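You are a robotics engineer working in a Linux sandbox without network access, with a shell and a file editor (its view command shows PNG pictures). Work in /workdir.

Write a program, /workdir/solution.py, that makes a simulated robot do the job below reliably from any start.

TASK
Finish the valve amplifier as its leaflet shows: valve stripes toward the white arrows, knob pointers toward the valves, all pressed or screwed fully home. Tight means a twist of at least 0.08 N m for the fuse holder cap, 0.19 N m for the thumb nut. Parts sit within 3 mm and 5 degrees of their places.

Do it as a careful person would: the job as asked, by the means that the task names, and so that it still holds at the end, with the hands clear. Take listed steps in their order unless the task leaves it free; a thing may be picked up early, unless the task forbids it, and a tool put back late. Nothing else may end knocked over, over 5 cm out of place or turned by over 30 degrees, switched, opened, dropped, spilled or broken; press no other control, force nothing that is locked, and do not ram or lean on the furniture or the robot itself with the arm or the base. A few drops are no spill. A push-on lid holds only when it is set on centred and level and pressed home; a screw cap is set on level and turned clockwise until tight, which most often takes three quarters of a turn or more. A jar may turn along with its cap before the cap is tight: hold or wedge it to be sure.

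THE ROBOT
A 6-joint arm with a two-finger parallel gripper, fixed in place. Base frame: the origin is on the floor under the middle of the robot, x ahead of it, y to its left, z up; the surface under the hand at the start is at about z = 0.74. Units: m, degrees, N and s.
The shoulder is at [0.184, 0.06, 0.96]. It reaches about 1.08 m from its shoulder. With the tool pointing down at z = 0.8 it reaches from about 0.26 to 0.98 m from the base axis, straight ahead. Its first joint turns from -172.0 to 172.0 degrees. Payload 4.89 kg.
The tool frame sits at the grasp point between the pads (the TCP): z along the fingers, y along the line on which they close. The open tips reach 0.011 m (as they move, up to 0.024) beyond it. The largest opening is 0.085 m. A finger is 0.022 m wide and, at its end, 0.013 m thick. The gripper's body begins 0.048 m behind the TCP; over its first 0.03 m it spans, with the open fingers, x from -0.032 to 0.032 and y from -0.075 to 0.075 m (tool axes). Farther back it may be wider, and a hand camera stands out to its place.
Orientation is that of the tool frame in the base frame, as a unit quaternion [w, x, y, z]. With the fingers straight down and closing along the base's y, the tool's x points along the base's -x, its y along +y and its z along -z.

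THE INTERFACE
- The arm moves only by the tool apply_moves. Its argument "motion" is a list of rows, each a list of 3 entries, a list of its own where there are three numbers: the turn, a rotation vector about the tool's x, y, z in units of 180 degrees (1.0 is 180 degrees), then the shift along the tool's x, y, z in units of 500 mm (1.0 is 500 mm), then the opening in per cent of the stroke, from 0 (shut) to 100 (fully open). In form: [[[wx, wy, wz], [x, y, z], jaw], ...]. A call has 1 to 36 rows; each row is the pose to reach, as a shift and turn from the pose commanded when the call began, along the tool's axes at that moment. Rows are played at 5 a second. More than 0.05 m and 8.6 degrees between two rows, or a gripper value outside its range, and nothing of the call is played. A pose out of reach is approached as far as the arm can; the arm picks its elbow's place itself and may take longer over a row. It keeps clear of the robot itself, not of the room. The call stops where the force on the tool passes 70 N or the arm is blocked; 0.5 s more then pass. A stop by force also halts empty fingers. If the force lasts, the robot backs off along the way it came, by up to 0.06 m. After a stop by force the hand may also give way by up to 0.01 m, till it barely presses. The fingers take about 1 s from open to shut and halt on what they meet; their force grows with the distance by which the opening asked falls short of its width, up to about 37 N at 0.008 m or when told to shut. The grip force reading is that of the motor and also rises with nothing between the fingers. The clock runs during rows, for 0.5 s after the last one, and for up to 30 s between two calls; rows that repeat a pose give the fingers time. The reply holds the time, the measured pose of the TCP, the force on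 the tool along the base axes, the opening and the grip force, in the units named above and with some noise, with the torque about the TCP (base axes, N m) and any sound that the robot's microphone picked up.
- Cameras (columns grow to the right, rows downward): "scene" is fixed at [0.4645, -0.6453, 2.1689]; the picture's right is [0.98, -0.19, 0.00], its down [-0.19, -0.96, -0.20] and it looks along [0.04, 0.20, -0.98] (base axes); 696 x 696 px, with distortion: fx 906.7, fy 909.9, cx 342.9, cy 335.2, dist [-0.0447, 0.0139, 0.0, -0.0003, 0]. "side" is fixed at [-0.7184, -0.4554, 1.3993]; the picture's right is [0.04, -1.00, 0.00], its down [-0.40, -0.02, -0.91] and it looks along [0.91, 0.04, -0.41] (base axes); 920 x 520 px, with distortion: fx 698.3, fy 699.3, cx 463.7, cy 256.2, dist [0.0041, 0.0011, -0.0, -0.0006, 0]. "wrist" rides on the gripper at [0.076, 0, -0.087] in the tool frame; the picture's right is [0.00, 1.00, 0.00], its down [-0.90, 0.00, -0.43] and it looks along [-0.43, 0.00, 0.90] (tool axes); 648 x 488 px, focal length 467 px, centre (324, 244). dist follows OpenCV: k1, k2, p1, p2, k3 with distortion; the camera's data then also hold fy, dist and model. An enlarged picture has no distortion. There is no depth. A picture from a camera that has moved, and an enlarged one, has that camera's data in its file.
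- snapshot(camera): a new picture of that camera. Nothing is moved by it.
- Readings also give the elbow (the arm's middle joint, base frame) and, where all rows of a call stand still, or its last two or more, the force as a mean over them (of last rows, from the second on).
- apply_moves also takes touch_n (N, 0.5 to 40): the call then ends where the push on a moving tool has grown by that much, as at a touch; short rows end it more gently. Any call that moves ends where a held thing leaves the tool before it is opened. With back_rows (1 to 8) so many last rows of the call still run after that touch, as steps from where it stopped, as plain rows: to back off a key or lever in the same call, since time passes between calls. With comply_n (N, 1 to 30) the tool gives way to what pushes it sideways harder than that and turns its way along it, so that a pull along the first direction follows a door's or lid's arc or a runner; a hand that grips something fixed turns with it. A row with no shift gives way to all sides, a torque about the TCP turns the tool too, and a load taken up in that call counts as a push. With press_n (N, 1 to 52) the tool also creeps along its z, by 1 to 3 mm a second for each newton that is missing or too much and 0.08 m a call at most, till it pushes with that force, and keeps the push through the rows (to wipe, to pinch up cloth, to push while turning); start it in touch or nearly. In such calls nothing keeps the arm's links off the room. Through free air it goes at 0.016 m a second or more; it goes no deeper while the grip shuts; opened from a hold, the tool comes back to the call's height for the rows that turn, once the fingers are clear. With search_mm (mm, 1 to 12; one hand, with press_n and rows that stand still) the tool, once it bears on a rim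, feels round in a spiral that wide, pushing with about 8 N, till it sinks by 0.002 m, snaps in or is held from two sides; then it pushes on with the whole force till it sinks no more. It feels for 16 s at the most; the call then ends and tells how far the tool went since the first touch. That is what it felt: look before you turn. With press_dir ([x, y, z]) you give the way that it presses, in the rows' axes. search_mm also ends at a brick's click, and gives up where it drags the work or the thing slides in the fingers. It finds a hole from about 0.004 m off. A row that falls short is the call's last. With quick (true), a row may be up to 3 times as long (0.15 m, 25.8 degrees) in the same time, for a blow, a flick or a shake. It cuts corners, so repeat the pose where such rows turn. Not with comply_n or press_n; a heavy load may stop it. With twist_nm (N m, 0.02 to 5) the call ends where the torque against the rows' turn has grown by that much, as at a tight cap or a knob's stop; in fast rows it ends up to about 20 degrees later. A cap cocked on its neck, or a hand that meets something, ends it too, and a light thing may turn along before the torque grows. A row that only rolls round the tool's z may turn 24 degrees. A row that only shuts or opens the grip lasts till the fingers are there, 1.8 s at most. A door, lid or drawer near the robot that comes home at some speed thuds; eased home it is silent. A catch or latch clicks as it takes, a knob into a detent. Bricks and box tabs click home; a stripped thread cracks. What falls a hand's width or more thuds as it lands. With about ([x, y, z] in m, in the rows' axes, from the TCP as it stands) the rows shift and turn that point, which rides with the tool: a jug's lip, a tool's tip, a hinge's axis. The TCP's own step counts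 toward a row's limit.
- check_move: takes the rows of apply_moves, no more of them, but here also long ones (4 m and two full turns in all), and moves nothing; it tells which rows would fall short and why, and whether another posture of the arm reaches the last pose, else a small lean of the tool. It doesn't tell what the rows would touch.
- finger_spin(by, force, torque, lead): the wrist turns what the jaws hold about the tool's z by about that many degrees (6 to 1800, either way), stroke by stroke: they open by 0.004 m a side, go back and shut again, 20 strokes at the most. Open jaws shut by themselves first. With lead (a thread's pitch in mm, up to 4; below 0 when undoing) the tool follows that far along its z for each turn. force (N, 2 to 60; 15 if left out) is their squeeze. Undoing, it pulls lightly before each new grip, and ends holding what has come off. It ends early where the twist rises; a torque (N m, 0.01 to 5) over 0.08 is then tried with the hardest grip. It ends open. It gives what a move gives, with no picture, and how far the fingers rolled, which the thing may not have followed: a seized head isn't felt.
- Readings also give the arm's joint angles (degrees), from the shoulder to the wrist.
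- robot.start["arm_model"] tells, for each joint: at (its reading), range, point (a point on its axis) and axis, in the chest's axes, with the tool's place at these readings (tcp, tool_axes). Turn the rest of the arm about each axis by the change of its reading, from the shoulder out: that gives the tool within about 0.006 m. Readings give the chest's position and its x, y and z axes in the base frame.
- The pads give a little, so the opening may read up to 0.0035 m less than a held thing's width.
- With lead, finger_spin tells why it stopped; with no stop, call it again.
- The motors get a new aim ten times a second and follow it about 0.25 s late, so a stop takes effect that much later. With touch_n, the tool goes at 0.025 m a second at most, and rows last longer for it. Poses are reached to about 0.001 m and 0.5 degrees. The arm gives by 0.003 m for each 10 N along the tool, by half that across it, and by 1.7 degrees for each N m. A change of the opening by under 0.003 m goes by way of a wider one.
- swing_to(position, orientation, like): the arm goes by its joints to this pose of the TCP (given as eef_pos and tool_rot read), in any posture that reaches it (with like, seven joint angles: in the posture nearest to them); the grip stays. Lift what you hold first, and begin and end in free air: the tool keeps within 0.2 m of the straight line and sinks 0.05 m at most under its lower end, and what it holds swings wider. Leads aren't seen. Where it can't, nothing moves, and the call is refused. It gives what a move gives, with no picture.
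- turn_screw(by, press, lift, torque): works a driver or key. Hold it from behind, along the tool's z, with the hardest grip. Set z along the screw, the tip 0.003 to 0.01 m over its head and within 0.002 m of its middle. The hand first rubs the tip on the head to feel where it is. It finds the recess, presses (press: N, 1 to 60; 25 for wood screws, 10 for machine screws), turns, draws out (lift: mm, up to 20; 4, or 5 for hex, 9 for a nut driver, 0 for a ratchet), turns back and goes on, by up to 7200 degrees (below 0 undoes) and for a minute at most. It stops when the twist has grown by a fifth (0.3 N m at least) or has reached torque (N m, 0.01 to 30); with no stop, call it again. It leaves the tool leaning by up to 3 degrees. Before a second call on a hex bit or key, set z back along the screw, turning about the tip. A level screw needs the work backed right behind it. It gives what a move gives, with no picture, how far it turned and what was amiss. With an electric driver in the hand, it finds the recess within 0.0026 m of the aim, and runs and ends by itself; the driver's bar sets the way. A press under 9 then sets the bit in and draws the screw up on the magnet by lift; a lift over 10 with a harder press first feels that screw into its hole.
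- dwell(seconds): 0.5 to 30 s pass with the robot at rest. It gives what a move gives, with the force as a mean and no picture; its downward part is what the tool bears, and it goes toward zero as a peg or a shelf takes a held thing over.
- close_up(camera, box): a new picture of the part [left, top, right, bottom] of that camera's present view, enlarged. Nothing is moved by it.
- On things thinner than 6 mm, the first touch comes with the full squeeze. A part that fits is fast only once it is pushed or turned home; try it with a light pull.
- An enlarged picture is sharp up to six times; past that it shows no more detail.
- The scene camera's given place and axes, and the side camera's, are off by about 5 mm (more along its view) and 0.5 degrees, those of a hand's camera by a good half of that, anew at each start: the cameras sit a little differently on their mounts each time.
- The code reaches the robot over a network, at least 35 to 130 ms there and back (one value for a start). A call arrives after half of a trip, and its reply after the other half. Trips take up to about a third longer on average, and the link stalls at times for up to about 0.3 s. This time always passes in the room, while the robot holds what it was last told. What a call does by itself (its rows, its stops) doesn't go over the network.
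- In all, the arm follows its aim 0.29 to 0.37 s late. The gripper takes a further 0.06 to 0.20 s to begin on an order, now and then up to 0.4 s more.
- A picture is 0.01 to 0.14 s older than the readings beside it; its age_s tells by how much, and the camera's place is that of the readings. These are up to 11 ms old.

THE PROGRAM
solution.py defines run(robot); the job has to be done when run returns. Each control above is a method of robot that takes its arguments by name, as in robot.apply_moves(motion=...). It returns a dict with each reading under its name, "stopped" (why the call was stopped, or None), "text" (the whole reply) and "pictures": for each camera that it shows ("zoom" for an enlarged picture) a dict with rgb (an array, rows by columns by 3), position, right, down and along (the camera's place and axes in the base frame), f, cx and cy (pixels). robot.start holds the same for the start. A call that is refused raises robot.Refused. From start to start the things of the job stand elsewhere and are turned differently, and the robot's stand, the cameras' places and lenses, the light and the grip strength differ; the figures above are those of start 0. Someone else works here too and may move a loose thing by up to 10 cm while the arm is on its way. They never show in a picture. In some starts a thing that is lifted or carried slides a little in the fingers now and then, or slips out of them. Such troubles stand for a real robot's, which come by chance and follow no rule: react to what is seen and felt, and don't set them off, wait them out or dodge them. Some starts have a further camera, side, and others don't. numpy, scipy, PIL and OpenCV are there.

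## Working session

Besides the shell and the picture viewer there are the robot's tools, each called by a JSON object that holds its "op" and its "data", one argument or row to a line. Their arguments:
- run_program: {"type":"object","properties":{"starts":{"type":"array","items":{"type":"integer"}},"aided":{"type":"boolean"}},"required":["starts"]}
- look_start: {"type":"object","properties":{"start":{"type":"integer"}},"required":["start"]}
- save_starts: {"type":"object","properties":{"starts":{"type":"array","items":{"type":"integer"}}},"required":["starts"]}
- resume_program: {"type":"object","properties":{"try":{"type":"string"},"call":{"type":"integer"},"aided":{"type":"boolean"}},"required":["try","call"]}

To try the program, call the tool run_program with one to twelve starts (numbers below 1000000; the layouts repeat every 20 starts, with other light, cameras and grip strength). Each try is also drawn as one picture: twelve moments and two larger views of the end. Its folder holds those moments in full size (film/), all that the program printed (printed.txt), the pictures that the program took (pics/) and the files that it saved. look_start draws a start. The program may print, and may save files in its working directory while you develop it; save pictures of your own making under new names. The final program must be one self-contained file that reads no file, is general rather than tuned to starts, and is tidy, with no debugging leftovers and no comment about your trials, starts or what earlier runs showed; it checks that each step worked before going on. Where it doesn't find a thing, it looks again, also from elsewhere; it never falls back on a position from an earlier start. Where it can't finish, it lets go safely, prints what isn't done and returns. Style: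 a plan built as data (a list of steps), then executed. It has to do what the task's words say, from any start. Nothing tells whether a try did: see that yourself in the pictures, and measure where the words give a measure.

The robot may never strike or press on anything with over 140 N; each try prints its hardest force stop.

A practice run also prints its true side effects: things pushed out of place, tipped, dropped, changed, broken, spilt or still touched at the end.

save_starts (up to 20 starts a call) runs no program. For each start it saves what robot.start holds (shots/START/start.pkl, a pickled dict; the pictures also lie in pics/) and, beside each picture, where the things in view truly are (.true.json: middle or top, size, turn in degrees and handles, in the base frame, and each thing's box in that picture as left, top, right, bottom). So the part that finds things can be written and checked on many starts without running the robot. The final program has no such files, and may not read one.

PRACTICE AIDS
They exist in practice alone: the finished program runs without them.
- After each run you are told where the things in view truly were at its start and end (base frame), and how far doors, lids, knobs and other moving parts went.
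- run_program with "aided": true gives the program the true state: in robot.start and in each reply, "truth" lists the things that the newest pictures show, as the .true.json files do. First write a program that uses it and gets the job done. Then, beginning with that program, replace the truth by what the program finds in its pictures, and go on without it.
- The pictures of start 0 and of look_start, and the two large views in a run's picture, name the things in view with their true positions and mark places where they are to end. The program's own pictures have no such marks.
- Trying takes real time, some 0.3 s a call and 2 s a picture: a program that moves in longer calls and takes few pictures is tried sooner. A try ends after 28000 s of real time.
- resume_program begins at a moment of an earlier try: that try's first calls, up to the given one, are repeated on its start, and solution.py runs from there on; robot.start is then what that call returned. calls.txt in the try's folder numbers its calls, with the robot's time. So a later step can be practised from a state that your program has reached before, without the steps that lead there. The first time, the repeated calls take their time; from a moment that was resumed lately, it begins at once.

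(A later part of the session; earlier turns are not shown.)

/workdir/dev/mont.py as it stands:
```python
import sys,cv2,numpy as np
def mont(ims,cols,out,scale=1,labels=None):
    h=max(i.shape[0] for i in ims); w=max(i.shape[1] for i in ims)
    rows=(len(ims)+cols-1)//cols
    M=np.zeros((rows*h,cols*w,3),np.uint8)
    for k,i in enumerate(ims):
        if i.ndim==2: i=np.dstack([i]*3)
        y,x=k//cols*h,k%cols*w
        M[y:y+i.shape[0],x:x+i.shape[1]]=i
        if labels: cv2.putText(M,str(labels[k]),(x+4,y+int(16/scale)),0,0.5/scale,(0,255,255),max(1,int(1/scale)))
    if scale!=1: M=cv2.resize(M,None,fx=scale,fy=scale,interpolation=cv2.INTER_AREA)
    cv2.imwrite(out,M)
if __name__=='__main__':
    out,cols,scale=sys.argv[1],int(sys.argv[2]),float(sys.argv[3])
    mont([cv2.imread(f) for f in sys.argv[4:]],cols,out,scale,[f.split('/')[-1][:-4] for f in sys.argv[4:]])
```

```bash
cd /workdir && cat src/e_arm.py src/f_bench.py
```

```text
# ---------------------------------------------------------------- the arm

STROKE = 85.0
WRIST_LIMIT = 165.0
ARM_LENGTH, WRIST_LENGTH, WRIST_ASIDE, WRIST_AHEAD = 820.0, 242.0, 134.0, 100.0
EASE = np.array([16.0, 10.0, 7.0, 5.0, 4.0, 3.0, 2.0, 1.0, 0.0])


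def cover_fingers(view, place, axes, width):
    tip = tip_length(width)
    for side in (-1, 1):
        pad = box_corners((-11.5, width / 2 - 0.3, tip - 38), (11.5, width / 2 + 8, tip + 0.5))
        link = box_corners((-16, width / 2 - 0.3, tip - 62), (16, width / 2 + 32, tip - 40))
        cover(view, place + (np.vstack([pad, link]) * [1, side, 1]) @ axes.T)


class Arm:
    """Moves the tool to poses of the base frame and takes pictures with the hand camera."""

    def __init__(self, robot):
        self.robot = robot
        self.mount = np.zeros(6)
        self.bias = np.zeros(3)
        self.offsets = []
        self.heard = ''
        self.read(robot.start)
        self.jaw = min(self.width, STROKE)
        self.resume()
        model = robot.start['arm_model']
        chest = np.array(robot.start['chest axes']).T
        self.pivot = 1000.0 * (robot.start['chest position'] + chest @ model['point'][0])

    def spare_reach(self, place, axes):
        """How far the elbow is from being stretched out with the tool at this pose."""
        wrist = place - WRIST_LENGTH * axes[:, 2] - self.pivot
        outward = np.sqrt(max(wrist[0] ** 2 + wrist[1] ** 2 - WRIST_ASIDE ** 2, 0.0)) - WRIST_AHEAD
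        return ARM_LENGTH - np.hypot(outward, wrist[2])

    def within_reach(self, place, axes):
        """The place, drawn toward the robot as far as that is needed."""
        place = np.array(place, float)
        for _ in range(60):
            if self.spare_reach(place, axes) > 10:
                break
            place -= 5 * direction(bearing(place - self.pivot))
        return place

    def read(self, reply):
        self.reply = reply
        w, x, y, z = reply['tool_rot']
        self.axes = Rotation.from_quat([x, y, z, w]).as_matrix()
        self.place = 1000.0 * np.array(reply['eef_pos']) - self.bias
        self.force = np.array(reply['contact_force'])
        self.twist = reply['wrist_torque'][2]
        self.roll = reply['joint angles'][-1]
        self.width = 1000.0 * reply['gripper_width']
        lines = reply.get('text', '').splitlines()
        self.stopped = reply.get('stopped') or ' '.join(line for line in lines if line.startswith('out of reach'))
        self.heard += ''.join(line + ' ' for line in lines if line.startswith('heard'))

    def resume(self):
        """Takes the measured pose as the commanded one."""
        self.aim, self.aim_axes = self.place.copy(), self.axes.copy()

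    def wrist_turn(self, place, heading):
        """The last joint's angle at such a pose, not wrapped beyond what the shortest turn gives."""
        swing = wrap(bearing(place - self.pivot) - bearing(self.place - self.pivot))
        return wrap(self.roll + swing - (heading - self.heading))

    def allows(self, place, heading):
        return abs(self.wrist_turn(place, heading)) < WRIST_LIMIT

    @property
    def upright(self):
        """The hand's axes with z up and x along the heading."""
        return self.axes * [-1, 1, -1]

    @property
    def heading(self):
        return bearing(self.aim_axes[:, 1]) - 90.0

    @property
    def lean(self):
        return float(np.degrees(np.arcsin(self.aim_axes[2, 0])))

    def play(self, poses, **options):
        """Runs through poses (place, axes), in as many calls as they need. False if a call was stopped."""
        for first in range(0, len(poses), 36):
            part = poses[first:first + 36]
            rows = [[list(Rotation.from_matrix(self.aim_axes.T @ axes).as_rotvec() / np.pi),
                     list(self.aim_axes.T @ (place - self.aim) / 500.0),
                     float(np.clip(100.0 * self.jaw / STROKE, 0.0, 100.0))] for place, axes in part]
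            self.read(self.robot.apply_moves(motion=rows, **options))
            if self.stopped:
                self.resume()
                if 'left the tool' in self.stopped:
                    raise Slipped('the part slipped out of the fingers')
                return False
            self.aim, self.aim_axes = part[-1]
        return True

    def route(self, stops, step=45.0, ease=True):
        """Poses along straight lines through stops (place, heading, lean), easing into the last."""
        poses = []
        here = np.r_[self.aim, 0.0, self.lean]
        for k, (place, heading, lean) in enumerate(stops):
            swing = wrap(bearing(place - self.pivot) - bearing(self.place - self.pivot))
            there = np.r_[place, self.roll + swing - self.wrist_turn(place, heading), lean]
            length = np.linalg.norm(there[:3] - here[:3])
            tail = EASE[EASE < length] / length if ease and k == len(stops) - 1 and length > 2 else np.zeros(1)
            count = int(max(1, np.ceil(length / step), np.ceil(np.linalg.norm(there[3:] - here[3:]) / 8.0)))
            if length < 0.01 and np.allclose(there, here, atol=0.01) and k < len(stops) - 1:
                continue
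            for j, share in enumerate(np.r_[np.arange(1, count + 1) / count * (1 - tail[0]), 1 - tail[1:]]):
                turn = here[3:] + (there[3:] - here[3:]) * min((j + 1) / count, 1.0)
                poses.append((here[:3] + share * (there[:3] - here[:3]), pointing_down(self.heading + turn[0], turn[1])))
            here = there
        return poses

    def move(self, place=None, heading=None, lean=0.0, step=45.0, ease=True, **options):
        stop = (self.aim if place is None else np.array(place, float), self.heading if heading is None else heading, lean)
        return self.play(self.route([stop], step, ease), **options)

    def climb(self, place, heading, lean, level):
        """Stops from a place up to a level: straight up as far as the arm reaches, then drawn inward."""
        axes = pointing_down(heading, lean)
        top = at_height(place, level)
        while top[2] > place[2] and self.spare_reach(top, axes) < 10:
            top[2] -= 5
        return [(top, heading, lean), (self.within_reach(at_height(place, level), axes), heading, lean)]

    def travel(self, place, heading, lean=0.0, level=None, ease=True):
        """Up to a safe level, across, and down to the place, where the tool comes to rest."""
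        level = max(level, place[2])
        stops = self.climb(self.aim, self.heading, self.lean, level) if self.aim[2] < level - 1 else []
        if place[2] < level - 1:
            stops += self.climb(place, heading, lean, level)[::-1]
        poses = self.route(stops + [(np.array(place, float), heading, lean)], ease=ease)
        if not self.play(poses if ease else poses + poses[-1:] * 3):
            raise Trouble('the arm was stopped on its way: ' + self.stopped)

    def feel(self, place, force, step=4.0, beyond=0.0, way=-UP):
        """Goes straight down to a place, and that far beyond it, until something resists with that force.

        A stop short of the place is tried again, as long as that gains ground. Gives the way that is left.
        """
        axes = self.aim_axes
        left = np.inf
        for _ in range(6):
            length = (place - self.aim) @ way
            start, span = place - length * way, max(length + beyond, 0.0)
            count = int(np.ceil(span / step)) + 1
            free = self.play([(start + way * span * k / count, axes) for k in range(1, count + 1)], touch_n=force)
            before, left = left, (place - self.place) @ way
            if free or left < 1.5 or before - left < 0.5:
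                break
        return left

    def settle(self, place, heading, within=0.55):
        """Nudges the tool until it reads the pose."""
        axes = pointing_down(heading)
        for _ in range(6):
            error = place - self.place
            turn = Rotation.from_matrix(axes @ self.axes.T).as_rotvec(degrees=True)
            if abs(error[:2]).max() < within and abs(error[2]) < 1.1 and abs(turn).max() < 0.6:
                break
            nudge = Rotation.from_rotvec(np.clip(0.6 * turn * (abs(turn) > 0.3), -4, 4), degrees=True).as_matrix()
            self.play([(self.aim + np.clip(0.6 * error, -10, 10), nudge @ self.aim_axes)])
        self.aim, self.aim_axes = np.array(place, float), axes

    def set_jaw(self, width, rows=1):
        self.jaw = width
        return self.play([(self.aim, self.aim_axes)] * rows)

    def search(self, force):
        """Feels round in a spiral until the held part sinks into its fitting."""
        self.play([(self.aim, self.aim_axes)] * 2, press_n=force, search_mm=5.0)
        self.resume()

    def turn(self, angle, step, sink=0.0, **options):
        """Turns the tool clockwise while it sinks by that much. False if it was stopped."""
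        shares = np.linspace(0, 1, int(np.ceil(angle / step)) + 1)[1:]
        return self.play([(self.aim - UP * sink * k, pointing_down(self.heading - angle * k)) for k in shares], **options)

    def look(self, box=None):
        """A picture of the hand camera, enlarged if a box is given."""
        if box is None:
            picture = self.robot.snapshot(camera='wrist')['pictures']['wrist']
        else:
            picture = self.robot.close_up(camera='wrist', box=[int(v) for v in box])['pictures']['zoom']
        self.offsets.append((self.axes, 1000.0 * (np.array(self.reply['eef_pos']) - picture['position'])))
        view = View(picture, self.mount)
        cover_fingers(view, self.place, self.axes, self.width)
        return view

    def look_at(self, middle, radius):
        """An enlarged picture of a ball in space."""
        lens = self.robot.start['pictures']['wrist']
        local = (middle - self.place) @ self.axes - CAMERA_PLACE
        down, right, along = Rotation.from_euler('y', CAMERA_LEAN, degrees=True).apply(local) * [-1, 1, 1]
        size = np.array(lens['rgb'].shape[1::-1])
        half = size * np.clip(lens['f'] * radius / along / size[1], 0.1, 0.5)
        centre = np.clip(lens['f'] * np.array([right, down]) / along + [lens['cx'], lens['cy']], half, size - half)
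        return self.look(np.r_[centre - half, centre + half])

    def learn_bias(self):
        """The pose reading has a small fixed offset against the camera's place; turning the tool reveals it."""
        rows = np.vstack([np.hstack([np.eye(3), -axes]) for axes, _ in self.offsets] + [0.05 * np.eye(6)])
        values = np.concatenate([offset + axes @ CAMERA_PLACE for axes, offset in self.offsets] + [np.zeros(6)])
        bias = np.linalg.lstsq(rows, values, rcond=None)[0][:3]
        self.aim = self.aim + self.bias - bias
        self.bias = bias
        self.read(self.reply)


def viewpoint(target, heading, lean, distance):
    """The tool's place from which the hand camera has the target in its middle at that distance."""
    axes = pointing_down(heading, lean)
    sight = axes @ [-np.sin(np.radians(CAMERA_LEAN)), 0.0, np.cos(np.radians(CAMERA_LEAN))]
    return np.asarray(target) - distance * sight - axes @ CAMERA_PLACE


# ---------------------------------------------------------------- the bench

SAFE_LEVEL = 245.0
LOOSE_STOCK = {RED_KNOB: 2, BLACK_KNOB: 2, JEWEL: 1, CAP: 1, NUT: 2, CAN: 2}
RACK_STOCK = {SHORT_VALVE: 2, TALL_VALVE: 2, RECTIFIER: 1, FUSE: 1}
# Views as (x, y on the chassis, heading from its back, lean, distance).
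CHASSIS_VIEWS = ((0, 0, 0, 0, 320), (-90, 0, 0, 0, 320), (-30, -90, 80, 0, 320), (30, 70, 80, 10, 320),
                 (0, 0, 30, 25, 320), (90, 0, 0, -12, 370), (-20, 70, -90, 0, 320), (20, -90, -90, 15, 320))
LEAFLET_VIEW = (0, 330, 0, -5, 600)
LOOSE_VIEWS = ((270, 40, -90, 5, 520), (290, -40, 0, 0, 450), (290, 150, 0, 0, 450))
MORE_LOOSE_VIEWS = ((250, -110, 70, 15, 380), (250, 210, 70, 15, 380), (380, 40, 70, 15, 420))
RACK_VIEWS = ((-300, 50, 80, 10, 470), (-320, 20, 0, 5, 520), (-300, 50, -80, 10, 520))


class Part:
    """A part: the middle of its base, and the direction of its stripe or pointer if it has one."""

    def __init__(self, kind, base, mark=None):
        self.kind, self.base, self.mark = kind, base, mark


class Bench:
    """What is known of the things on the table, and the looks that keep it up to date.

    `parts` wait on the table or in the rack, `stock` counts how many of each kind there should be,
    and `fitted` are on the chassis, in its frame.
    """

    def __init__(self, arm):
        self.arm = arm
        self.chassis = self.rack = self.guard = self.leaflet = None
        self.parts, self.fitted, self.vacated = [], [], []
        self.stock = {**LOOSE_STOCK, **RACK_STOCK}
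        self.level = SAFE_LEVEL

    @property
    def back(self):
        return self.chassis.yaw + 90.0

    @property
    def table(self):
        return TABLE_GUESS if self.chassis is None else self.chassis.origin[2]

    def go(self, place, heading, lean=0.0, ease=True):
        self.arm.travel(place, heading, lean, self.table + self.level, ease)

    def see(self, target, heading, lean, distance):
        """A picture of the target, taken from a safe height."""
        place = viewpoint(target, heading, lean, distance)
        place[2] = max(place[2], self.table + self.level)
        place = self.arm.within_reach(place, pointing_down(heading, lean))
        roll = self.arm.wrist_turn(place, heading)
        self.go(place, heading + roll - np.clip(roll, -WRIST_LIMIT, WRIST_LIMIT), lean, ease=False)
        return self.arm.look()

    def see_from(self, x, y, turn, lean, distance):
        return self.see(self.chassis.world(x, y), self.back + turn, lean, distance)

    def columns(self, around, radius=12.0):
        """Everything that the hand could meet, except what stands right at a place."""
        columns = [chassis_columns(self.chassis), leaflet_columns(self.leaflet), block(self.rack, *RACK_SPAN, -30, 30, RACK_TOP)]
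        columns += [part_columns(part.kind, part.base) for part in self.parts]
        columns += [part_columns(part.kind, self.chassis.world(*part.base)) for part in self.fitted]
        if self.guard is not None:
            columns.append(block(self.guard, -168, 168, -27, 27, GUARD_TOP))
        columns = np.vstack(columns)
        return columns[(np.hypot(*(columns[:, :2] - around[:2]).T) > radius) | (columns[:, 2] == 0)]

    def hide_furniture(self, view):
        """Marks the chassis, what is on it and the leaflet as not to be searched."""
        boxes = [((-182, -91, 0), (182, 103, DECK)), ((-152, 47, DECK), (157, 103, 112))]
        boxes += [((x - 6, y - 6, DECK), (x + 6, y + 6, POST_TOP)) for x, y in POSTS]
        for part in self.fitted:
            half = np.array([168 if part.kind is GUARD else part.kind.radius, part.kind.radius, 0])
            boxes.append((part.base - half, part.base + half + UP * part.kind.height))
        for low, high in boxes:
            cover(view, self.chassis.world(*box_corners(low, high).T))
        if self.leaflet is not None:
            cover(view, self.leaflet.world(*leaflet_points(np.array([-210, 210, 210, -210]), np.array([0, 0, 297, 297])).T))
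        return view

    def survey(self):
        self.find_chassis()
        views = [self.see_from(*place) for place in LOOSE_VIEWS + (LEAFLET_VIEW,) + RACK_VIEWS[:1]]
        score, self.leaflet = find_leaflet([self.hide_furniture(view) for view in views], self.chassis)
        NOTE('leaflet', score, self.chassis.local(self.leaflet.origin), wrap(self.leaflet.yaw - self.chassis.yaw))
        self.find_rack(views[-1])
        self.find_guard(views[-1])
        self.find_loose(views[:3])

    def find_chassis(self):
        """Finds the bare chassis and, from its pin holes, the hand camera's true mount."""
        arm = self.arm
        pictures = [arm.robot.start['pictures'][name] for name in ('scene', 'wrist')]
        for swing in (-35, 70, -35, None):
            for _, guess in sorted((spot_chassis(View(picture)) for picture in pictures), key=lambda found: -found[0]):
                _, chassis = spot_chassis(self.see(guess.world(0, 0, DECK), guess.yaw + 90, 10, 420))
                if self.calibrate(chassis):
                    return
            if swing is not None:
                self.go(arm.pivot + rot_z(swing) @ (arm.aim - arm.pivot), arm.heading + swing, ease=False)
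                pictures = [arm.robot.snapshot(camera=name)['pictures'][name] for name in ('scene', 'wrist')]
        raise Trouble('the chassis was not found')

    def calibrate(self, chassis):
        views = []
        for x, y, turn, lean, distance in CHASSIS_VIEWS:
            views.append(self.see(chassis.world(x, y, SOCKET_TOP), chassis.yaw + 90 + turn, lean, distance))
            if len(views) == 1 and len(pin_holes(views[0], chassis, 16)[0]) < 24:
                return False
        for reach in (16, 2):
            chassis, mount, error = adjust(views, [pin_holes(view, chassis, reach) for view in views], chassis)
        if error > 0.4:
            return False
        self.chassis, self.arm.mount = chassis, mount
        self.arm.learn_bias()
        return True

    def panel_fits(self, view):
        points, onward = (self.chassis.world(*edges.T) for edges in PANEL_EDGES)
        score, shift = edge_fit(view, points, onward, self.chassis.axes.T, 3.0)
        NOTE('panel', score, shift @ self.chassis.axes)
        return score > 0.55 and np.linalg.norm(shift) < 1.0

    def check_chassis(self):
        """Makes sure that the chassis is where it was, or finds it anew."""
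        if self.panel_fits(self.arm.look()):
            return
        for turn in (0, 30, -30):
            view = self.see_from(0, 60, turn, 10, 480)
            if self.panel_fits(view):
                return
            score, chassis = fit_frame(view, Frame(at_height(spot_chassis(view)[1].origin, self.table), spot_chassis(view)[1].yaw), *PANEL_EDGES, reach=8.0)
            NOTE('chassis anew', score, self.chassis.local(chassis.origin), wrap(chassis.yaw - self.chassis.yaw))
            if score > 0.55:
                self.chassis = chassis
                return
        raise Trouble('the chassis was not found again')

    def missing(self, kinds):
        return [kind for kind in kinds if sum(part.kind is kind for part in self.parts) < self.stock[kind]]

    def find_loose(self, views=None):
        """Finds the parts that stand on the table, with more looks if any is missing."""
        views = views or [self.see_from(*place) for place in LOOSE_VIEWS]
        area = Frame(self.chassis.world(290, 40), self.chassis.yaw)
        for more in ((), MORE_LOOSE_VIEWS):
            views = [self.hide_furniture(view) for view in views + [self.see_from(*place) for place in more]]
            self.parts = [part for part in self.parts if part.kind not in LOOSE_STOCK]
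            for kind in self.missing(LOOSE_STOCK):
                found = candidates(views, kind, area, 220, 300)[:self.stock[kind]]
                NOTE(kind.name, [(round(score, 2), self.chassis.local(base)[:2]) for score, base in found])
                self.parts += [Part(kind, base) for score, base in found if score > 0.5]
            if not self.missing(LOOSE_STOCK):
                return

    def find_rack(self, view=None):
        """Finds the rack and what stands in it, with more looks if anything is missing."""
        for place in RACK_VIEWS:
            score, self.rack = find_rack(view or self.see_from(*place), Frame(self.chassis.world(-270, 40), self.back))
            view = None
            NOTE('rack', score)
            views = [self.see(self.rack.world(-20, 0, 30), self.rack.yaw + turn, -8, 350) for turn in (40, -40)]
            self.parts = [part for part in self.parts if part.kind not in RACK_STOCK]
            self.parts += [Part(FUSE, self.rack.world(RACK_FUSE, 0, 4.0))] * self.stock[FUSE]
            for seat in RACK_SEATS:
                base = self.rack.world(seat, 0, RACK_TOP)
                kind = valve_kind(views, base)
                if kind in self.missing(RACK_STOCK):
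                    fits = [pinpoint(seen, kind, base, 2.5) for seen in views]
                    strength, mark = max(stripe(seen, kind, fit[1]) for seen, fit in zip(views, fits))
                    NOTE(kind.name, np.array([10 * fit[0] for fit in fits]), strength, wrap(mark - self.rack.yaw - 180))
                    self.parts.append(Part(kind, base, mark))
            if not self.missing(RACK_STOCK):
                return

    def find_guard(self, view=None):
        for place in RACK_VIEWS:
            score, guard = find_guard(view or self.see_from(*place), Frame(self.chassis.world(-360, 40), self.back), 200, range(-40, 41, 4))
            view = None
            NOTE('guard', score)
            if score > 0.45:
                self.guard = guard
                return
        self.guard = None
```

```bash
cd /workdir && cat src/g_job.py
```

```text
# ---------------------------------------------------------------- handling the parts

class Grip:
    """How a kind of part is held and sent home.

    tips, width: the finger tips' height over the part's base, and the part's width there.
    seat: the base's height over the table when the part is home, or on the start of its thread.
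    lead: how much higher it meets its fitting; below: how far it reaches down from its base.
    push: the force in newtons under which it snaps home, if it does.
    mark: the direction that its stripe or pointer has to take, from the chassis' back.
    """

    def __init__(self, tips, width, seat, lead, push=None, below=0.0, mark=None):
        self.tips, self.width, self.seat, self.lead, self.push = tips, width, seat, lead, push
        self.below, self.mark = below, mark
        self.height = tips + tip_length(width)
        self.opening = min(width + 12.0, STROKE)


class Thread:
    """How far a part sinks until it is tight, the turn per row of a stroke, and the twist in N m to give it."""

    def __init__(self, depth, step, twist):
        self.depth, self.step, self.twist = depth, step, twist


KNOB_GRIP = Grip(9, 24, 65.5, 10.5, push=12, mark=0)
GRIPS = {SHORT_VALVE: Grip(28, 28, 76.5, 13, push=19, below=13, mark=180),
         TALL_VALVE: Grip(46, 32, 76.5, 13, push=19, below=13, mark=180),
         RECTIFIER: Grip(44, 42, 76.5, 13, push=19, below=13, mark=180),
         CAN: Grip(50, 38, 62, 79, push=10), RED_KNOB: KNOB_GRIP, BLACK_KNOB: KNOB_GRIP,
         JEWEL: Grip(6, 20, 62, 12, push=19), FUSE: Grip(19, 6, 65, 16),
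         CAP: Grip(11, 22, 75, 22), NUT: Grip(3, 25.5, 195.5, 8), GUARD: Grip(2.5, 54, 175, 17)}
THREADS = {CAP: Thread(3.1, 4.0, 0.13), NUT: Thread(6.2, 8.0, 0.25)}
PITCH = 1.0
KNOBS = (RED_KNOB, BLACK_KNOB)
VALVES = (SHORT_VALVE, TALL_VALVE, RECTIFIER)
LEAST_ROOM, AMPLE_ROOM = 2.0, 9.0
HOVER = 35.0
LIGHT_TOUCH, SEATED_TWIST = 4.0, 0.11
FAINT_EDGES, FAINT_MARK = 0.33, 0.2
ATTEMPTS = 6


def focus_height(kind):
    """The height over a part's base at which its telling edges are."""
    return 10.0 if kind in VALVES else kind.height if kind in (CAN, FUSE) else kind.height / 2


def read_mark(view, kind, base, axes=np.eye(3)):
    return pointer(view, base, axes) if kind in KNOBS else stripe(view, kind, base, axes)


class Fitter:
    """Takes parts from the bench and fits them.

    `held` is the part in the hand, in the hand's upright axes; `source` is the place and heading it was taken at.
    """

    def __init__(self, robot):
        self.arm = Arm(robot)
        self.bench = Bench(self.arm)
        self.held = self.source = None

    # ------------------------------------------------------------ choosing headings

    def room(self, kind, base, headings):
        """The room that the hand has at each heading, with a part of this kind at that place."""
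        grip = GRIPS[kind]
        tcp, columns = base + UP * grip.height, self.bench.columns(base)
        return np.array([clearance(columns, tcp, heading, grip.width, grip.opening) if self.arm.allows(tcp, heading) else -99.0
                         for heading in headings])

    def seat(self, kind, spot):
        return self.bench.chassis.world(*spot, GRIPS[kind].seat)

    def sight(self, kind, base, headings):
        """Whether the hand camera sees a part at that place from just above it, at each heading."""
        columns = self.bench.columns(base)
        return np.array([in_sight(columns, base + UP * (kind.height + HOVER), heading, base + UP * kind.height / 2)
                         for heading in headings])

    def best_heading(self, kind, base):
        headings = self.bench.back + np.arange(-180.0, 180.0, 5.0)
        room = self.room(kind, base, headings)
        best = np.argmax(np.minimum(room, AMPLE_ROOM) + 3 * self.sight(kind, base, headings) - 0.01 * abs(headings - self.bench.back))
        return room[best], headings[best]

    def way_to_take(self, part, spot):
        """The room that is left, and the heading at which to take a part so that it can also be fitted."""
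        kind, grip = part.kind, GRIPS[part.kind]
        if grip.mark is None:
            return self.best_heading(kind, part.base)
        turns = np.arange(-165.0, 180.0, 30.0) if kind in KNOBS else np.arange(-70.0, 71.0, 5.0)
        headings = part.mark - grip.mark + turns
        room = np.minimum(self.room(kind, part.base, headings), self.room(kind, self.seat(kind, spot), self.bench.back + turns))
        ease = 3 * self.sight(kind, part.base, headings) - 0.01 * abs(turns) if kind in KNOBS else -0.08 * abs(turns)
        best = np.argmax(np.minimum(room, AMPLE_ROOM) + ease)
        return room[best], headings[best]

    def free_stroke(self, kind, base):
        """The widest clockwise stroke that the hand can sweep at a place: its first heading and its angle."""
        headings = self.bench.back + np.arange(180.0, -181.0, -2.5)
        runs, count = ndimage.label(self.room(kind, base, headings) > 3.0)
        if not count:
            raise Trouble('there is no room to turn the %s' % kind.name)
        widest = headings[runs == 1 + np.argmax(np.bincount(runs)[1:])]
        return widest[0], widest[0] - widest[-1]

    # ------------------------------------------------------------ taking and putting down

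    def inspect(self, part, reach):
        """Looks closely at a part that stands under the hand."""
        kind = part.kind
        view = self.arm.look_at(part.base + UP * focus_height(kind), max(kind.radius, 10) + 12 + reach)
        score, base = pinpoint(view, kind, part.base, reach)
        NOTE('inspect', kind.name, score, base - part.base, part=Part(kind, base))
        if score < FAINT_EDGES:
            raise Trouble('the %s is not where it was seen' % kind.name)
        part.base = base
        if GRIPS[kind].mark is not None:
            strength, mark = read_mark(view, kind, base)
            NOTE('mark', strength, mark, part.mark)
            if strength > FAINT_MARK:
                part.mark = mark
            elif part.mark is None:
                raise Trouble('the mark on the %s does not show' % kind.name)

    def take(self, kind, spot):
        arm, bench = self.arm, self.bench
        parts = [part for part in bench.parts if part.kind is kind]
        if not parts:
            raise Trouble('no %s was found' % kind.name)
        part = max(parts, key=lambda p: self.best_heading(kind, p.base)[0]) if kind in LOOSE_STOCK else parts[0]
        arm.jaw = GRIPS[kind].opening
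        if kind in LOOSE_STOCK:
            bench.go(at_height(part.base, bench.table + bench.level), self.best_heading(kind, part.base)[1], ease=False)
            self.inspect(part, 6.0)
        elif kind in VALVES:
            heading = max(part.mark + 180 + np.array([35.0, -35.0]), key=lambda h: abs(wrap(h - bench.rack.yaw)))
            bench.go(at_height(part.base, bench.table + 165), heading, ease=False)
            self.inspect(part, 3.0)
        room, heading = self.way_to_take(part, spot)
        NOTE('way', room, wrap(heading - bench.back))
        if room < LEAST_ROOM and kind in KNOBS:
            headings = part.mark + np.arange(15.0, 360.0, 30.0)
            self.grasp(part, headings[np.argmax(self.room(kind, part.base, headings))])
            base = self.roomy_spot()
            part = self.put_down(base, self.best_heading(kind, base)[1])
            self.inspect(part, 4.0)
            room, heading = self.way_to_take(part, spot)
            NOTE('way', room, wrap(heading - bench.back))
        if room < 0:
            raise Trouble('there is no room to take the %s' % kind.name)
        self.grasp(part, heading)

    def close_on(self, kind, base, heading):
        """Lowers the open fingers round a part and shuts them."""
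        arm, grip = self.arm, GRIPS[kind]
        tcp = base + UP * grip.height
        arm.settle(at_height(tcp, arm.aim[2]), heading)
        if arm.feel(tcp, 6.0) > 3.0:
            raise Trouble('the fingers met something beside the %s' % kind.name)
        arm.settle(tcp, heading)
        arm.set_jaw(0.0, rows=2)
        if not -4.0 < arm.width - grip.width < 3.0:
            raise Trouble('the fingers missed the %s' % kind.name)
        self.source = (base, heading)

    def grasp(self, part, heading):
        arm, bench, kind, grip = self.arm, self.bench, part.kind, GRIPS[part.kind]
        arm.jaw = grip.opening
        bench.go(part.base + UP * (kind.height + HOVER), heading)
        self.inspect(part, 3.0)
        self.close_on(kind, part.base, heading)
        axes = arm.upright
        self.held = Part(kind, (part.base - arm.place) @ axes * [1, 0, 1], None if part.mark is None else part.mark - bearing(axes[:, 0]))
        bench.parts.remove(part)
        bench.stock[kind] -= 1
        if kind in LOOSE_STOCK:
            bench.vacated.append(part.base)
        bench.level = max(SAFE_LEVEL, POST_TOP + 25 + grip.height + grip.below)
        self.measure_hold(kind, (3.0, 0.0), (0.0, 0.0))
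        arm.move(arm.aim + UP * (grip.below + 20), step=6.0, ease=False)

    def measure_hold(self, kind, reach, doubt):
        """Finds from a picture how the part sits in the fingers, across them and along them."""
        arm, held, axes = self.arm, self.held, self.arm.upright
        base = arm.place + axes @ held.base
        view = arm.look_at(base + UP * focus_height(kind), max(kind.radius, 10) + 14 + 0.4 * reach[1])
        score, shift = edge_fit(view, *contour(view, kind, base, axes), axes.T[[0, 2]], reach, doubt)
        NOTE('hold', kind.name, score, held.base, shift @ axes, part=Part(kind, base + shift))
        if score < FAINT_EDGES:
            raise Trouble('the %s does not sit straight in the fingers' % kind.name)
        held.base = held.base + shift @ axes
        if held.mark is not None:
            strength, mark = read_mark(view, kind, base + shift, axes)
            NOTE('mark', strength, wrap(mark), wrap(held.mark))
            if strength > FAINT_MARK:
                held.mark = mark

    def follow_slide(self):
        """Finds how far the held part has slid on the way."""
        kind = self.held.kind
        if kind is GUARD:
            self.measure_guard()
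        else:
            self.measure_hold(BARE_FUSE if kind is FUSE else kind, (4.0, min(kind.height, 22.0)), (0.03, 0.008))

    def tcp_for(self, base, heading):
        return base - rot_z(heading) @ self.held.base

    def lower(self, home, give):
        """Lowers the held part until it is within `give` of the tool's place `home`, feeling for the way in."""
        arm = self.arm
        for _ in range(2):
            left = arm.feel(home, LIGHT_TOUCH, 2.0 if self.held.kind is CAN else 1.0, beyond=4.0)
            NOTE('lowered', self.held.kind.name, left, arm.heard)
            if left < give or 'snap' in arm.heard:
                return home
            arm.search(8.0)
            NOTE('searched', arm.place - home, arm.heard)
            home = at_height(arm.place, home[2])
            if arm.place[2] - home[2] < give or 'snap' in arm.heard:
                return home
        raise Trouble('the %s did not go in' % self.held.kind.name)

    def let_go(self):
        """Opens the fingers and lifts them off the part."""
        arm, kind = self.arm, self.held.kind
        clear = kind.height + self.held.base[2] + tip_length(GRIPS[kind].width) + 12
        self.held, self.bench.level = None, SAFE_LEVEL
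        arm.set_jaw(GRIPS[kind].opening, rows=2)
        arm.move(arm.aim + UP * clear, step=10.0)

    def roomy_spot(self):
        """The roomiest spot among and between the places where parts have stood."""
        bench = self.bench
        known = np.array([part.base for part in bench.parts if part.kind in LOOSE_STOCK] + bench.vacated)
        spots = ((known[:, None] + known) / 2).reshape(-1, 3)
        columns = bench.columns(np.zeros(3))
        gaps = np.linalg.norm(spots[:, None, :2] - columns[:, :2], axis=2) - columns[:, 2] - 0.7 * (columns[:, 3] - bench.table).clip(0, 100)
        return spots[np.argmax(gaps.min(1))]

    def put_down(self, base, heading):
        """Stands the held part on the table or in its seat of the rack."""
        arm, bench, held = self.arm, self.bench, self.held
        bench.go(self.tcp_for(base, heading) + UP * 40, heading)
        if held.kind in RACK_STOCK:
            arm.heard = ''
            self.lower(self.tcp_for(base, heading), 7.0)
        else:
            arm.feel(self.tcp_for(base, heading), LIGHT_TOUCH, step=2.0, beyond=12.0)
        self.let_go()
        part = Part(held.kind, base, None if held.mark is None else held.mark + heading)
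        if held.kind is GUARD:
            bench.guard = Frame(base, part.mark)
        else:
            bench.parts.append(part)
            bench.stock[held.kind] += 1
        return part

    # ------------------------------------------------------------ fitting

    def fit_heading(self, spot):
        kind, grip = self.held.kind, GRIPS[self.held.kind]
        if kind is GUARD:
            headings = self.bench.chassis.yaw - self.held.mark + np.array([0.0, 180.0])
            return min(headings, key=lambda h: abs(self.arm.wrist_turn(self.seat(kind, spot), h)))
        if kind in THREADS:
            return self.free_stroke(kind, self.seat(kind, spot) - UP * THREADS[kind].depth)[0]
        if grip.mark is None:
            return self.best_heading(kind, self.seat(kind, spot))[1]
        return self.bench.back + grip.mark - self.held.mark

    def set_on(self, spot):
        """Carries the held part to its fitting and lowers it into it. Gives the tool's place with the part home."""
        arm, bench, kind, grip = self.arm, self.bench, self.held.kind, GRIPS[self.held.kind]
        heading = self.fit_heading(spot)
        bench.go(at_height(self.tcp_for(self.seat(kind, spot), heading), bench.table + bench.level), heading, ease=False)
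        bench.check_chassis()
        heading = self.fit_heading(spot)
        bench.go(self.tcp_for(self.seat(kind, spot), heading) + UP * (grip.lead + 24), heading)
        self.follow_slide()
        heading = self.fit_heading(spot)
        home = self.tcp_for(self.seat(kind, spot), heading)
        NOTE('room', self.room(kind, self.seat(kind, spot), [heading]), wrap(heading - bench.back))
        arm.move(home + UP * (grip.lead + 4), heading, step=4.0)
        arm.settle(home + UP * (grip.lead + 4), heading)
        arm.heard = ''
        return self.lower(home, 3.5 if grip.push is None else 8.0)

    def gap(self, kind, base):
        """How far a part under the hand stands above the place where it should be, and the direction of its mark."""
        view = self.arm.look_at(base + UP * focus_height(kind), max(kind.radius, 10) + 18)
        reach, doubt = ((2.5, 10.0), (0.02, 0.01)) if kind is FUSE else ((1.0, 14.0), (0.0, 0.005))
        score, shift = edge_fit(view, *contour(view, kind, base, np.eye(3)), np.array([self.arm.upright[:, 1], UP]), reach, doubt)
        strength, mark = (0.0, None) if GRIPS[kind].mark is None else read_mark(view, kind, base + shift)
        NOTE('gap', kind.name, score, shift, strength, None if mark is None else wrap(mark - self.bench.back - GRIPS[kind].mark), part=Part(kind, base + shift))
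        if score < FAINT_EDGES:
            raise Trouble('the %s is not in its place' % kind.name)
        return shift[2], mark if strength > FAINT_MARK else None

    def press(self, kind, base):
        """Presses on a part's top with the shut fingers."""
        arm = self.arm
        over, top = arm.aim, base + UP * (kind.height + tip_length(0.0))
        arm.move(at_height(top, max(over[2], top[2] + 25)))
        arm.set_jaw(0.0)
        arm.feel(top, GRIPS[kind].push + 8, 1.0, beyond=12.0)
        arm.move(over + UP * 5, step=5.0)
        arm.set_jaw(GRIPS[kind].opening)

    def push_on(self, kind, spot):
        arm, bench, grip = self.arm, self.bench, GRIPS[kind]
        self.take(kind, spot)
        home = self.set_on(spot)
        if grip.push is not None and 'snap' not in arm.heard:
            arm.feel(home, grip.push, 1.0, beyond=0.33 * grip.push + 5)
            NOTE('pushed', kind.name, arm.place - home, arm.heard)
        arm.move(at_height(home, arm.place[2]), ease=False)
        self.let_go()
        bench.fitted.append(Part(kind, np.array([*spot, grip.seat])))
        for _ in range(3):
            gap, mark = self.gap(kind, self.seat(kind, spot))
            if grip.push is None or gap < 1.5 and 'snap' in arm.heard:
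                break
            self.press(kind, self.seat(kind, spot))

    def regrip(self, kind, place, heading):
        arm = self.arm
        arm.set_jaw(GRIPS[kind].width + 8)
        arm.move(place, heading, ease=False)
        arm.settle(place, heading)
        arm.set_jaw(0.0)
        if abs(arm.width - GRIPS[kind].width) > 3.0:
            raise Trouble('the %s is not on its thread' % kind.name)

    def screw_on(self, kind, spot):
        arm, bench, thread = self.arm, self.bench, THREADS[kind]
        tight = self.seat(kind, spot) - UP * thread.depth
        self.take(kind, spot)
        first, sweep = self.free_stroke(kind, tight)
        NOTE('stroke', wrap(first - bench.back), sweep)
        self.set_on(spot)
        self.held.base = -UP * GRIPS[kind].height
        bench.fitted.append(Part(kind, bench.chassis.local(tight)))
        turned, resisted = 0.0, -np.inf
        while True:
            roll, left = arm.roll, max(thread.depth - PITCH * turned / 360, 0.0)
            free = arm.turn(sweep, thread.step, min(PITCH * sweep / 360, left), twist_nm=SEATED_TWIST)
            turned += arm.roll - roll
            if not free and turned - resisted < 40:
                break
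            if turned > 360 * (thread.depth / PITCH + 3):
                raise Trouble('the %s does not get tight' % kind.name)
            resisted = resisted if free else turned
            self.regrip(kind, tight + UP * (GRIPS[kind].height + max(thread.depth - PITCH * turned / 360, 0.0)), first)
        NOTE('seated', kind.name, turned)
        PROBE(self, kind, tight + UP * GRIPS[kind].height, first, sweep)
        self.let_go()
        self.gap(kind, tight)

    def measure_guard(self):
        hand = Frame(self.arm.place, bearing(self.arm.upright[:, 0]))
        score, guard = fit_frame(self.arm.look(), Frame(hand.world(*self.held.base), hand.yaw + self.held.mark), *GUARD_EDGES, reach=4.0)
        NOTE('hold guard', score, hand.local(guard.origin), wrap(guard.yaw - hand.yaw))
        if score < 0.45:
            raise Trouble('the guard does not sit straight in the fingers')
        self.held = Part(GUARD, hand.local(guard.origin), wrap(guard.yaw - hand.yaw))

    def take_guard(self):
        arm, bench, grip = self.arm, self.bench, GRIPS[GUARD]
        if bench.guard is None:
            raise Trouble('the guard was not found')
        middle = bench.guard.origin
        across = min(bench.guard.yaw + np.array([90.0, -90.0]), key=lambda h: abs(arm.wrist_turn(middle, h)))
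        _, guard = find_guard(bench.see(middle + UP * GUARD_TOP, across, 5, 400), bench.guard, 120, range(-40, 41, 4))
        guard = Frame(guard.origin, min((guard.yaw, guard.yaw + 180), key=lambda h: abs(arm.wrist_turn(middle, h))))
        arm.jaw = grip.opening
        bench.go(guard.world(0, 0, grip.height + 40), guard.yaw)
        score, guard = fit_frame(arm.look(), guard, *GUARD_EDGES)
        NOTE('guard', score)
        if score < 0.5:
            raise Trouble('the guard is not where it was seen')
        self.close_on(GUARD, guard.origin, guard.yaw)
        self.held = Part(GUARD, (guard.origin - arm.place) @ arm.upright, 0.0)
        bench.guard, bench.level = None, POST_TOP + 30 + grip.height
        arm.move(arm.aim + UP * 30, step=5.0, ease=False)

    def lay_on(self, kind, spot):
        arm, bench = self.arm, self.bench
        self.take_guard()
        self.set_on(spot)
        self.let_go()
        bench.fitted.append(Part(kind, np.array([*spot, GRIPS[kind].seat])))
        seat = Frame(self.seat(kind, spot), bench.chassis.yaw)
        score, guard = fit_frame(bench.see(seat.origin, bench.back, 15, 330), seat, *GUARD_EDGES)
        NOTE('guard on', score, seat.local(guard.origin), wrap(guard.yaw - seat.yaw))
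```

```bash
cd /workdir && cat dev/dbg.py dev/x_seat.py dev/common.py dev/show.py dev/sec.sh
```

```text
import pickle, time, inspect as _inspect, traceback
np.set_printoptions(precision=1, suppress=True, linewidth=200)
_log = open('log.txt', 'w')
_meta = open('meta.pks', 'wb')
_G = {'n': 0, 'truth': None, 'bench': None}
def LOG(*a): print(*a, file=_log, flush=True)
def _fmt(v): return '%.2f' % v if isinstance(v, (float, np.floating)) else v
def _who(depth=2): return '<'.join(f.function for f in _inspect.stack(0)[depth:depth + 4] if f.function not in ('run', '<module>', '<listcomp>', '<lambda>', 'play', '_read', '_look'))
def NOTE(*a, part=None):
    extra = []
    if part is not None and _G['truth']:
        near = [t for t in _G['truth'] if 'chassis' not in t['name'] and np.hypot(*(np.array(t['centre'][:2]) * 1000 - part.base[:2])) < 15 and t['name'].split()[-1] == part.kind.name.split()[-1]]
        for t in near[:1]:
            extra = ['| truth', np.array(t['centre'][:2]) * 1000 - _G['arm'].bias[:2] - part.base[:2], 'top %.1f' % (1000 * t['foot_top_z'][1] - part.base[2] - part.kind.height), 'yaw', t['yaw'], 'tilt', t['tilt']]
    LOG('  *', *[_fmt(v) for v in a], *extra)
_SKIP = ('clock','eef_pos','tool_rot','contact_force','wrist_torque','gripper_width','grip_force','joint angles','elbow','chest position','chest axes','mean force',"joints allow a turn about the tool's z of",'truth')
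def SAY(a, tag):
    r = a.reply; extra = [l[:130] for l in r['text'].split('\n') if l.split(':')[0] not in _SKIP]
    b = _G['bench']; ch = b.chassis if b is not None else None
    p = ch.local(a.place) if ch is not None else a.place
    LOG(tag, 't', r['clock'], p, 'h %.1f' % wrap(bearing(a.axes[:, 1]) - 90 - (ch.yaw + 90 if ch is not None else 0)), 'F', a.force, 'Tz', r['wrist_torque'][2], 'w %.1f' % a.width, r['grip_force'], extra or '')
_read0, _look0, _bench0 = Arm.read, Arm.look, Bench.__init__
def _read(self, reply):
    new = reply is not getattr(self, 'reply', None)
    _read0(self, reply); _G['arm'] = self
    if new and not _G.get('quiet'): SAY(self, _who())
class _Spy:
    def __init__(self, robot): self._r = robot
    def __getattr__(self, name):
        f = getattr(self._r, name)
        if name not in ('snapshot', 'close_up'): return f
        def g(**kw):
            r = f(**kw); _G['truth'] = r.get('truth'); return r
        return g
def _look(self, box=None):
    if not isinstance(self.robot, _Spy): self.robot = _Spy(self.robot)
    view = _look0(self, box); tag = _who()
    p = {k: v for k, v in view.picture.items() if k != 'rgb'}
    b = _G['bench']; ch = b.chassis
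    pickle.dump(dict(p, png=cv2.imencode('.png', view.rgb)[1], tag=tag, tool=self.place.copy(), axes=self.axes.copy(), mount=self.mount.copy(), bias=self.bias.copy(), width=self.width, clock=self.reply['clock'], truth=_G['truth'], chassis=None if ch is None else (ch.origin, ch.yaw)), _meta); _meta.flush()
    LOG('  # picture', _G['n'], tag); _G['n'] += 1
    return view
def _bench(self, arm): _bench0(self, arm); _G['bench'] = self
Arm.read, Arm.look, Bench.__init__ = _read, _look, _bench


def PROBE(f, kind, place, first, sweep):
    arm = f.arm
    if kind is CAP: return
    f.regrip(kind, place, first); out = []; _G['quiet'] = True
    for k in range(24):
        arm.play([(arm.aim, pointing_down(arm.heading - 2))] * 3)
        out.append((100 * arm.twist, arm.width))
    _G['quiet'] = False
    NOTE('profile', arm.reply['grip_force'], np.array(out)[:, 0].astype(int))
    for step in (2, 6, 20):
        res = []
        for limit in (0.2, 0.25, 0.3):
            _G['quiet'] = True
            f.regrip(kind, place, first - 7 * len(res)); t0 = arm.twist; r = arm.roll
            free = arm.turn(70, step, twist_nm=limit)
            res.append('%.2f: %.2f %s %.0f %.2f' % (limit, t0, 'free' if free else 'STOP', arm.roll - r, arm.twist))
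        _G['quiet'] = False
        NOTE('twist', step, res, 'crack' in arm.heard)

_set_on, _follow = Fitter.set_on, Fitter.follow_slide
def _off(self):
    _follow(self)
    if _G.get('offset'):
        _G['k'] = _G.get('k', 0) + 1; d = 3.0 * direction(100.0 * _G['k']); self.held.base = self.held.base + d; LOG('  * OFFSET', d)
Fitter.follow_slide = _off

def run(robot):
    f = Fitter(robot); arm, bench = f.arm, f.bench
    steps = [(f.push_on, SHORT_VALVE, SOCKETS[0]), (f.push_on, TALL_VALVE, SOCKETS[2]), (f.push_on, RECTIFIER, SOCKETS[4]),
             (f.push_on, CAN, SOCKETS[0]), (f.push_on, RED_KNOB, SHAFTS[0]), (f.push_on, BLACK_KNOB, SHAFTS[1]),
             (f.push_on, JEWEL, LAMP), (f.push_on, FUSE, HOLDER), (f.screw_on, CAP, HOLDER), (f.lay_on, GUARD, (0, 0)), (f.screw_on, NUT, POSTS[0]), (f.screw_on, NUT, POSTS[1])]
    try:
        bench.survey()
        for n, (action, *args) in enumerate(steps):
            _G['offset'] = min(abs(robot.start['eef_pos'][0] - x) for x in (0.4028, 0.535)) < 0.002
            name = action.__name__ + ' ' + args[0].name
            for attempt in range(3):
                LOG('==', name); n = len(bench.fitted)
                try:
                    action(*args); break
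                except Slipped as t:
                    print('slip', name, arm.reply['clock']); LOG('!! SLIP', name)
                    f.held = None; arm.set_jaw(60); arm.move(arm.aim + UP * 30); break
                except Trouble as t:
                    print(name, t); LOG('!! TROUBLE', t); _G['offset'] = False
                    if len(bench.fitted) > n:
                        if f.held: f.let_go()
                        break
                    if f.held is not None: arm.move(arm.aim + UP * 30, step=10); f.put_down(*f.source)
                    else: arm.set_jaw(arm.width + 5 if arm.width > 10 else 30); arm.move(arm.aim + UP * 30, step=10); bench.find_loose()
    except Exception as e:
        LOG(traceback.format_exc()); print('failed', repr(e))
import os,sys,glob,pickle,json,time; sys.path.insert(0,'/workdir/dev')
from show import load
from mont import mont
for _f in sorted(glob.glob('/workdir/src/[a-e]*.py')): exec(compile(open(_f).read(),_f,'exec'))
np.set_printoptions(precision=1,suppress=True,linewidth=200)
def data(d):
    M=load(d); last=M[-1]
    for m in M: m['view']=View(m,last['mount'] if m['tag']!='scene' else np.zeros(6))
    for m in M:
        if m['tag']!='scene': cover_fingers(m['view'],m['tool'],m['axes'],m['width'])
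    return M,Frame(*last['chassis']),last.get('truth')
SET=['012_start%d'%s for s in (2,5,7,9,12,13,16,18)]
import sys,pickle,glob,os,cv2,numpy as np
sys.path.insert(0,os.path.dirname(__file__))
from mont import mont
def load(d):
    if os.path.isdir('/workdir/runs/'+d): d='/workdir/runs/'+d
    if not os.path.isdir(d): d=sorted(glob.glob('/workdir/runs/'+d+'*'))[-1]
    M=[]
    with open(d+'/meta.pks','rb') as f:
        while True:
            try: m=pickle.load(f)
            except Exception: break
            m['rgb']=cv2.imdecode(m.pop('png'),1); M.append(m)
    return M
if __name__=='__main__':
    M=load(sys.argv[1]); pats=sys.argv[4:]
    I=[i for i,m in enumerate(M) if not pats or str(i) in pats or any(p in m['tag'] for p in pats if not p.isdigit())]
    mont([M[i]['rgb'][...,::-1] for i in I],int(sys.argv[2]),'/tmp/a.png',float(sys.argv[3]),['%d %s'%(i,M[i]['tag']) for i in I])
#!/bin/bash
# sec.sh RUN 'start pattern' 'end pattern'
sed -n "/$2/,/$3/p" /workdir/runs/$1/log.txt | grep -v "^settle" | sed 's/np.float64//g; s/array//g; s/<_run_code//; s/<_run_module_as_main//; s/the force on the tool changed by as much.*/touch/; s/; the commanded pose is now the measured one//' | cut -c1-${4:-175}
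```

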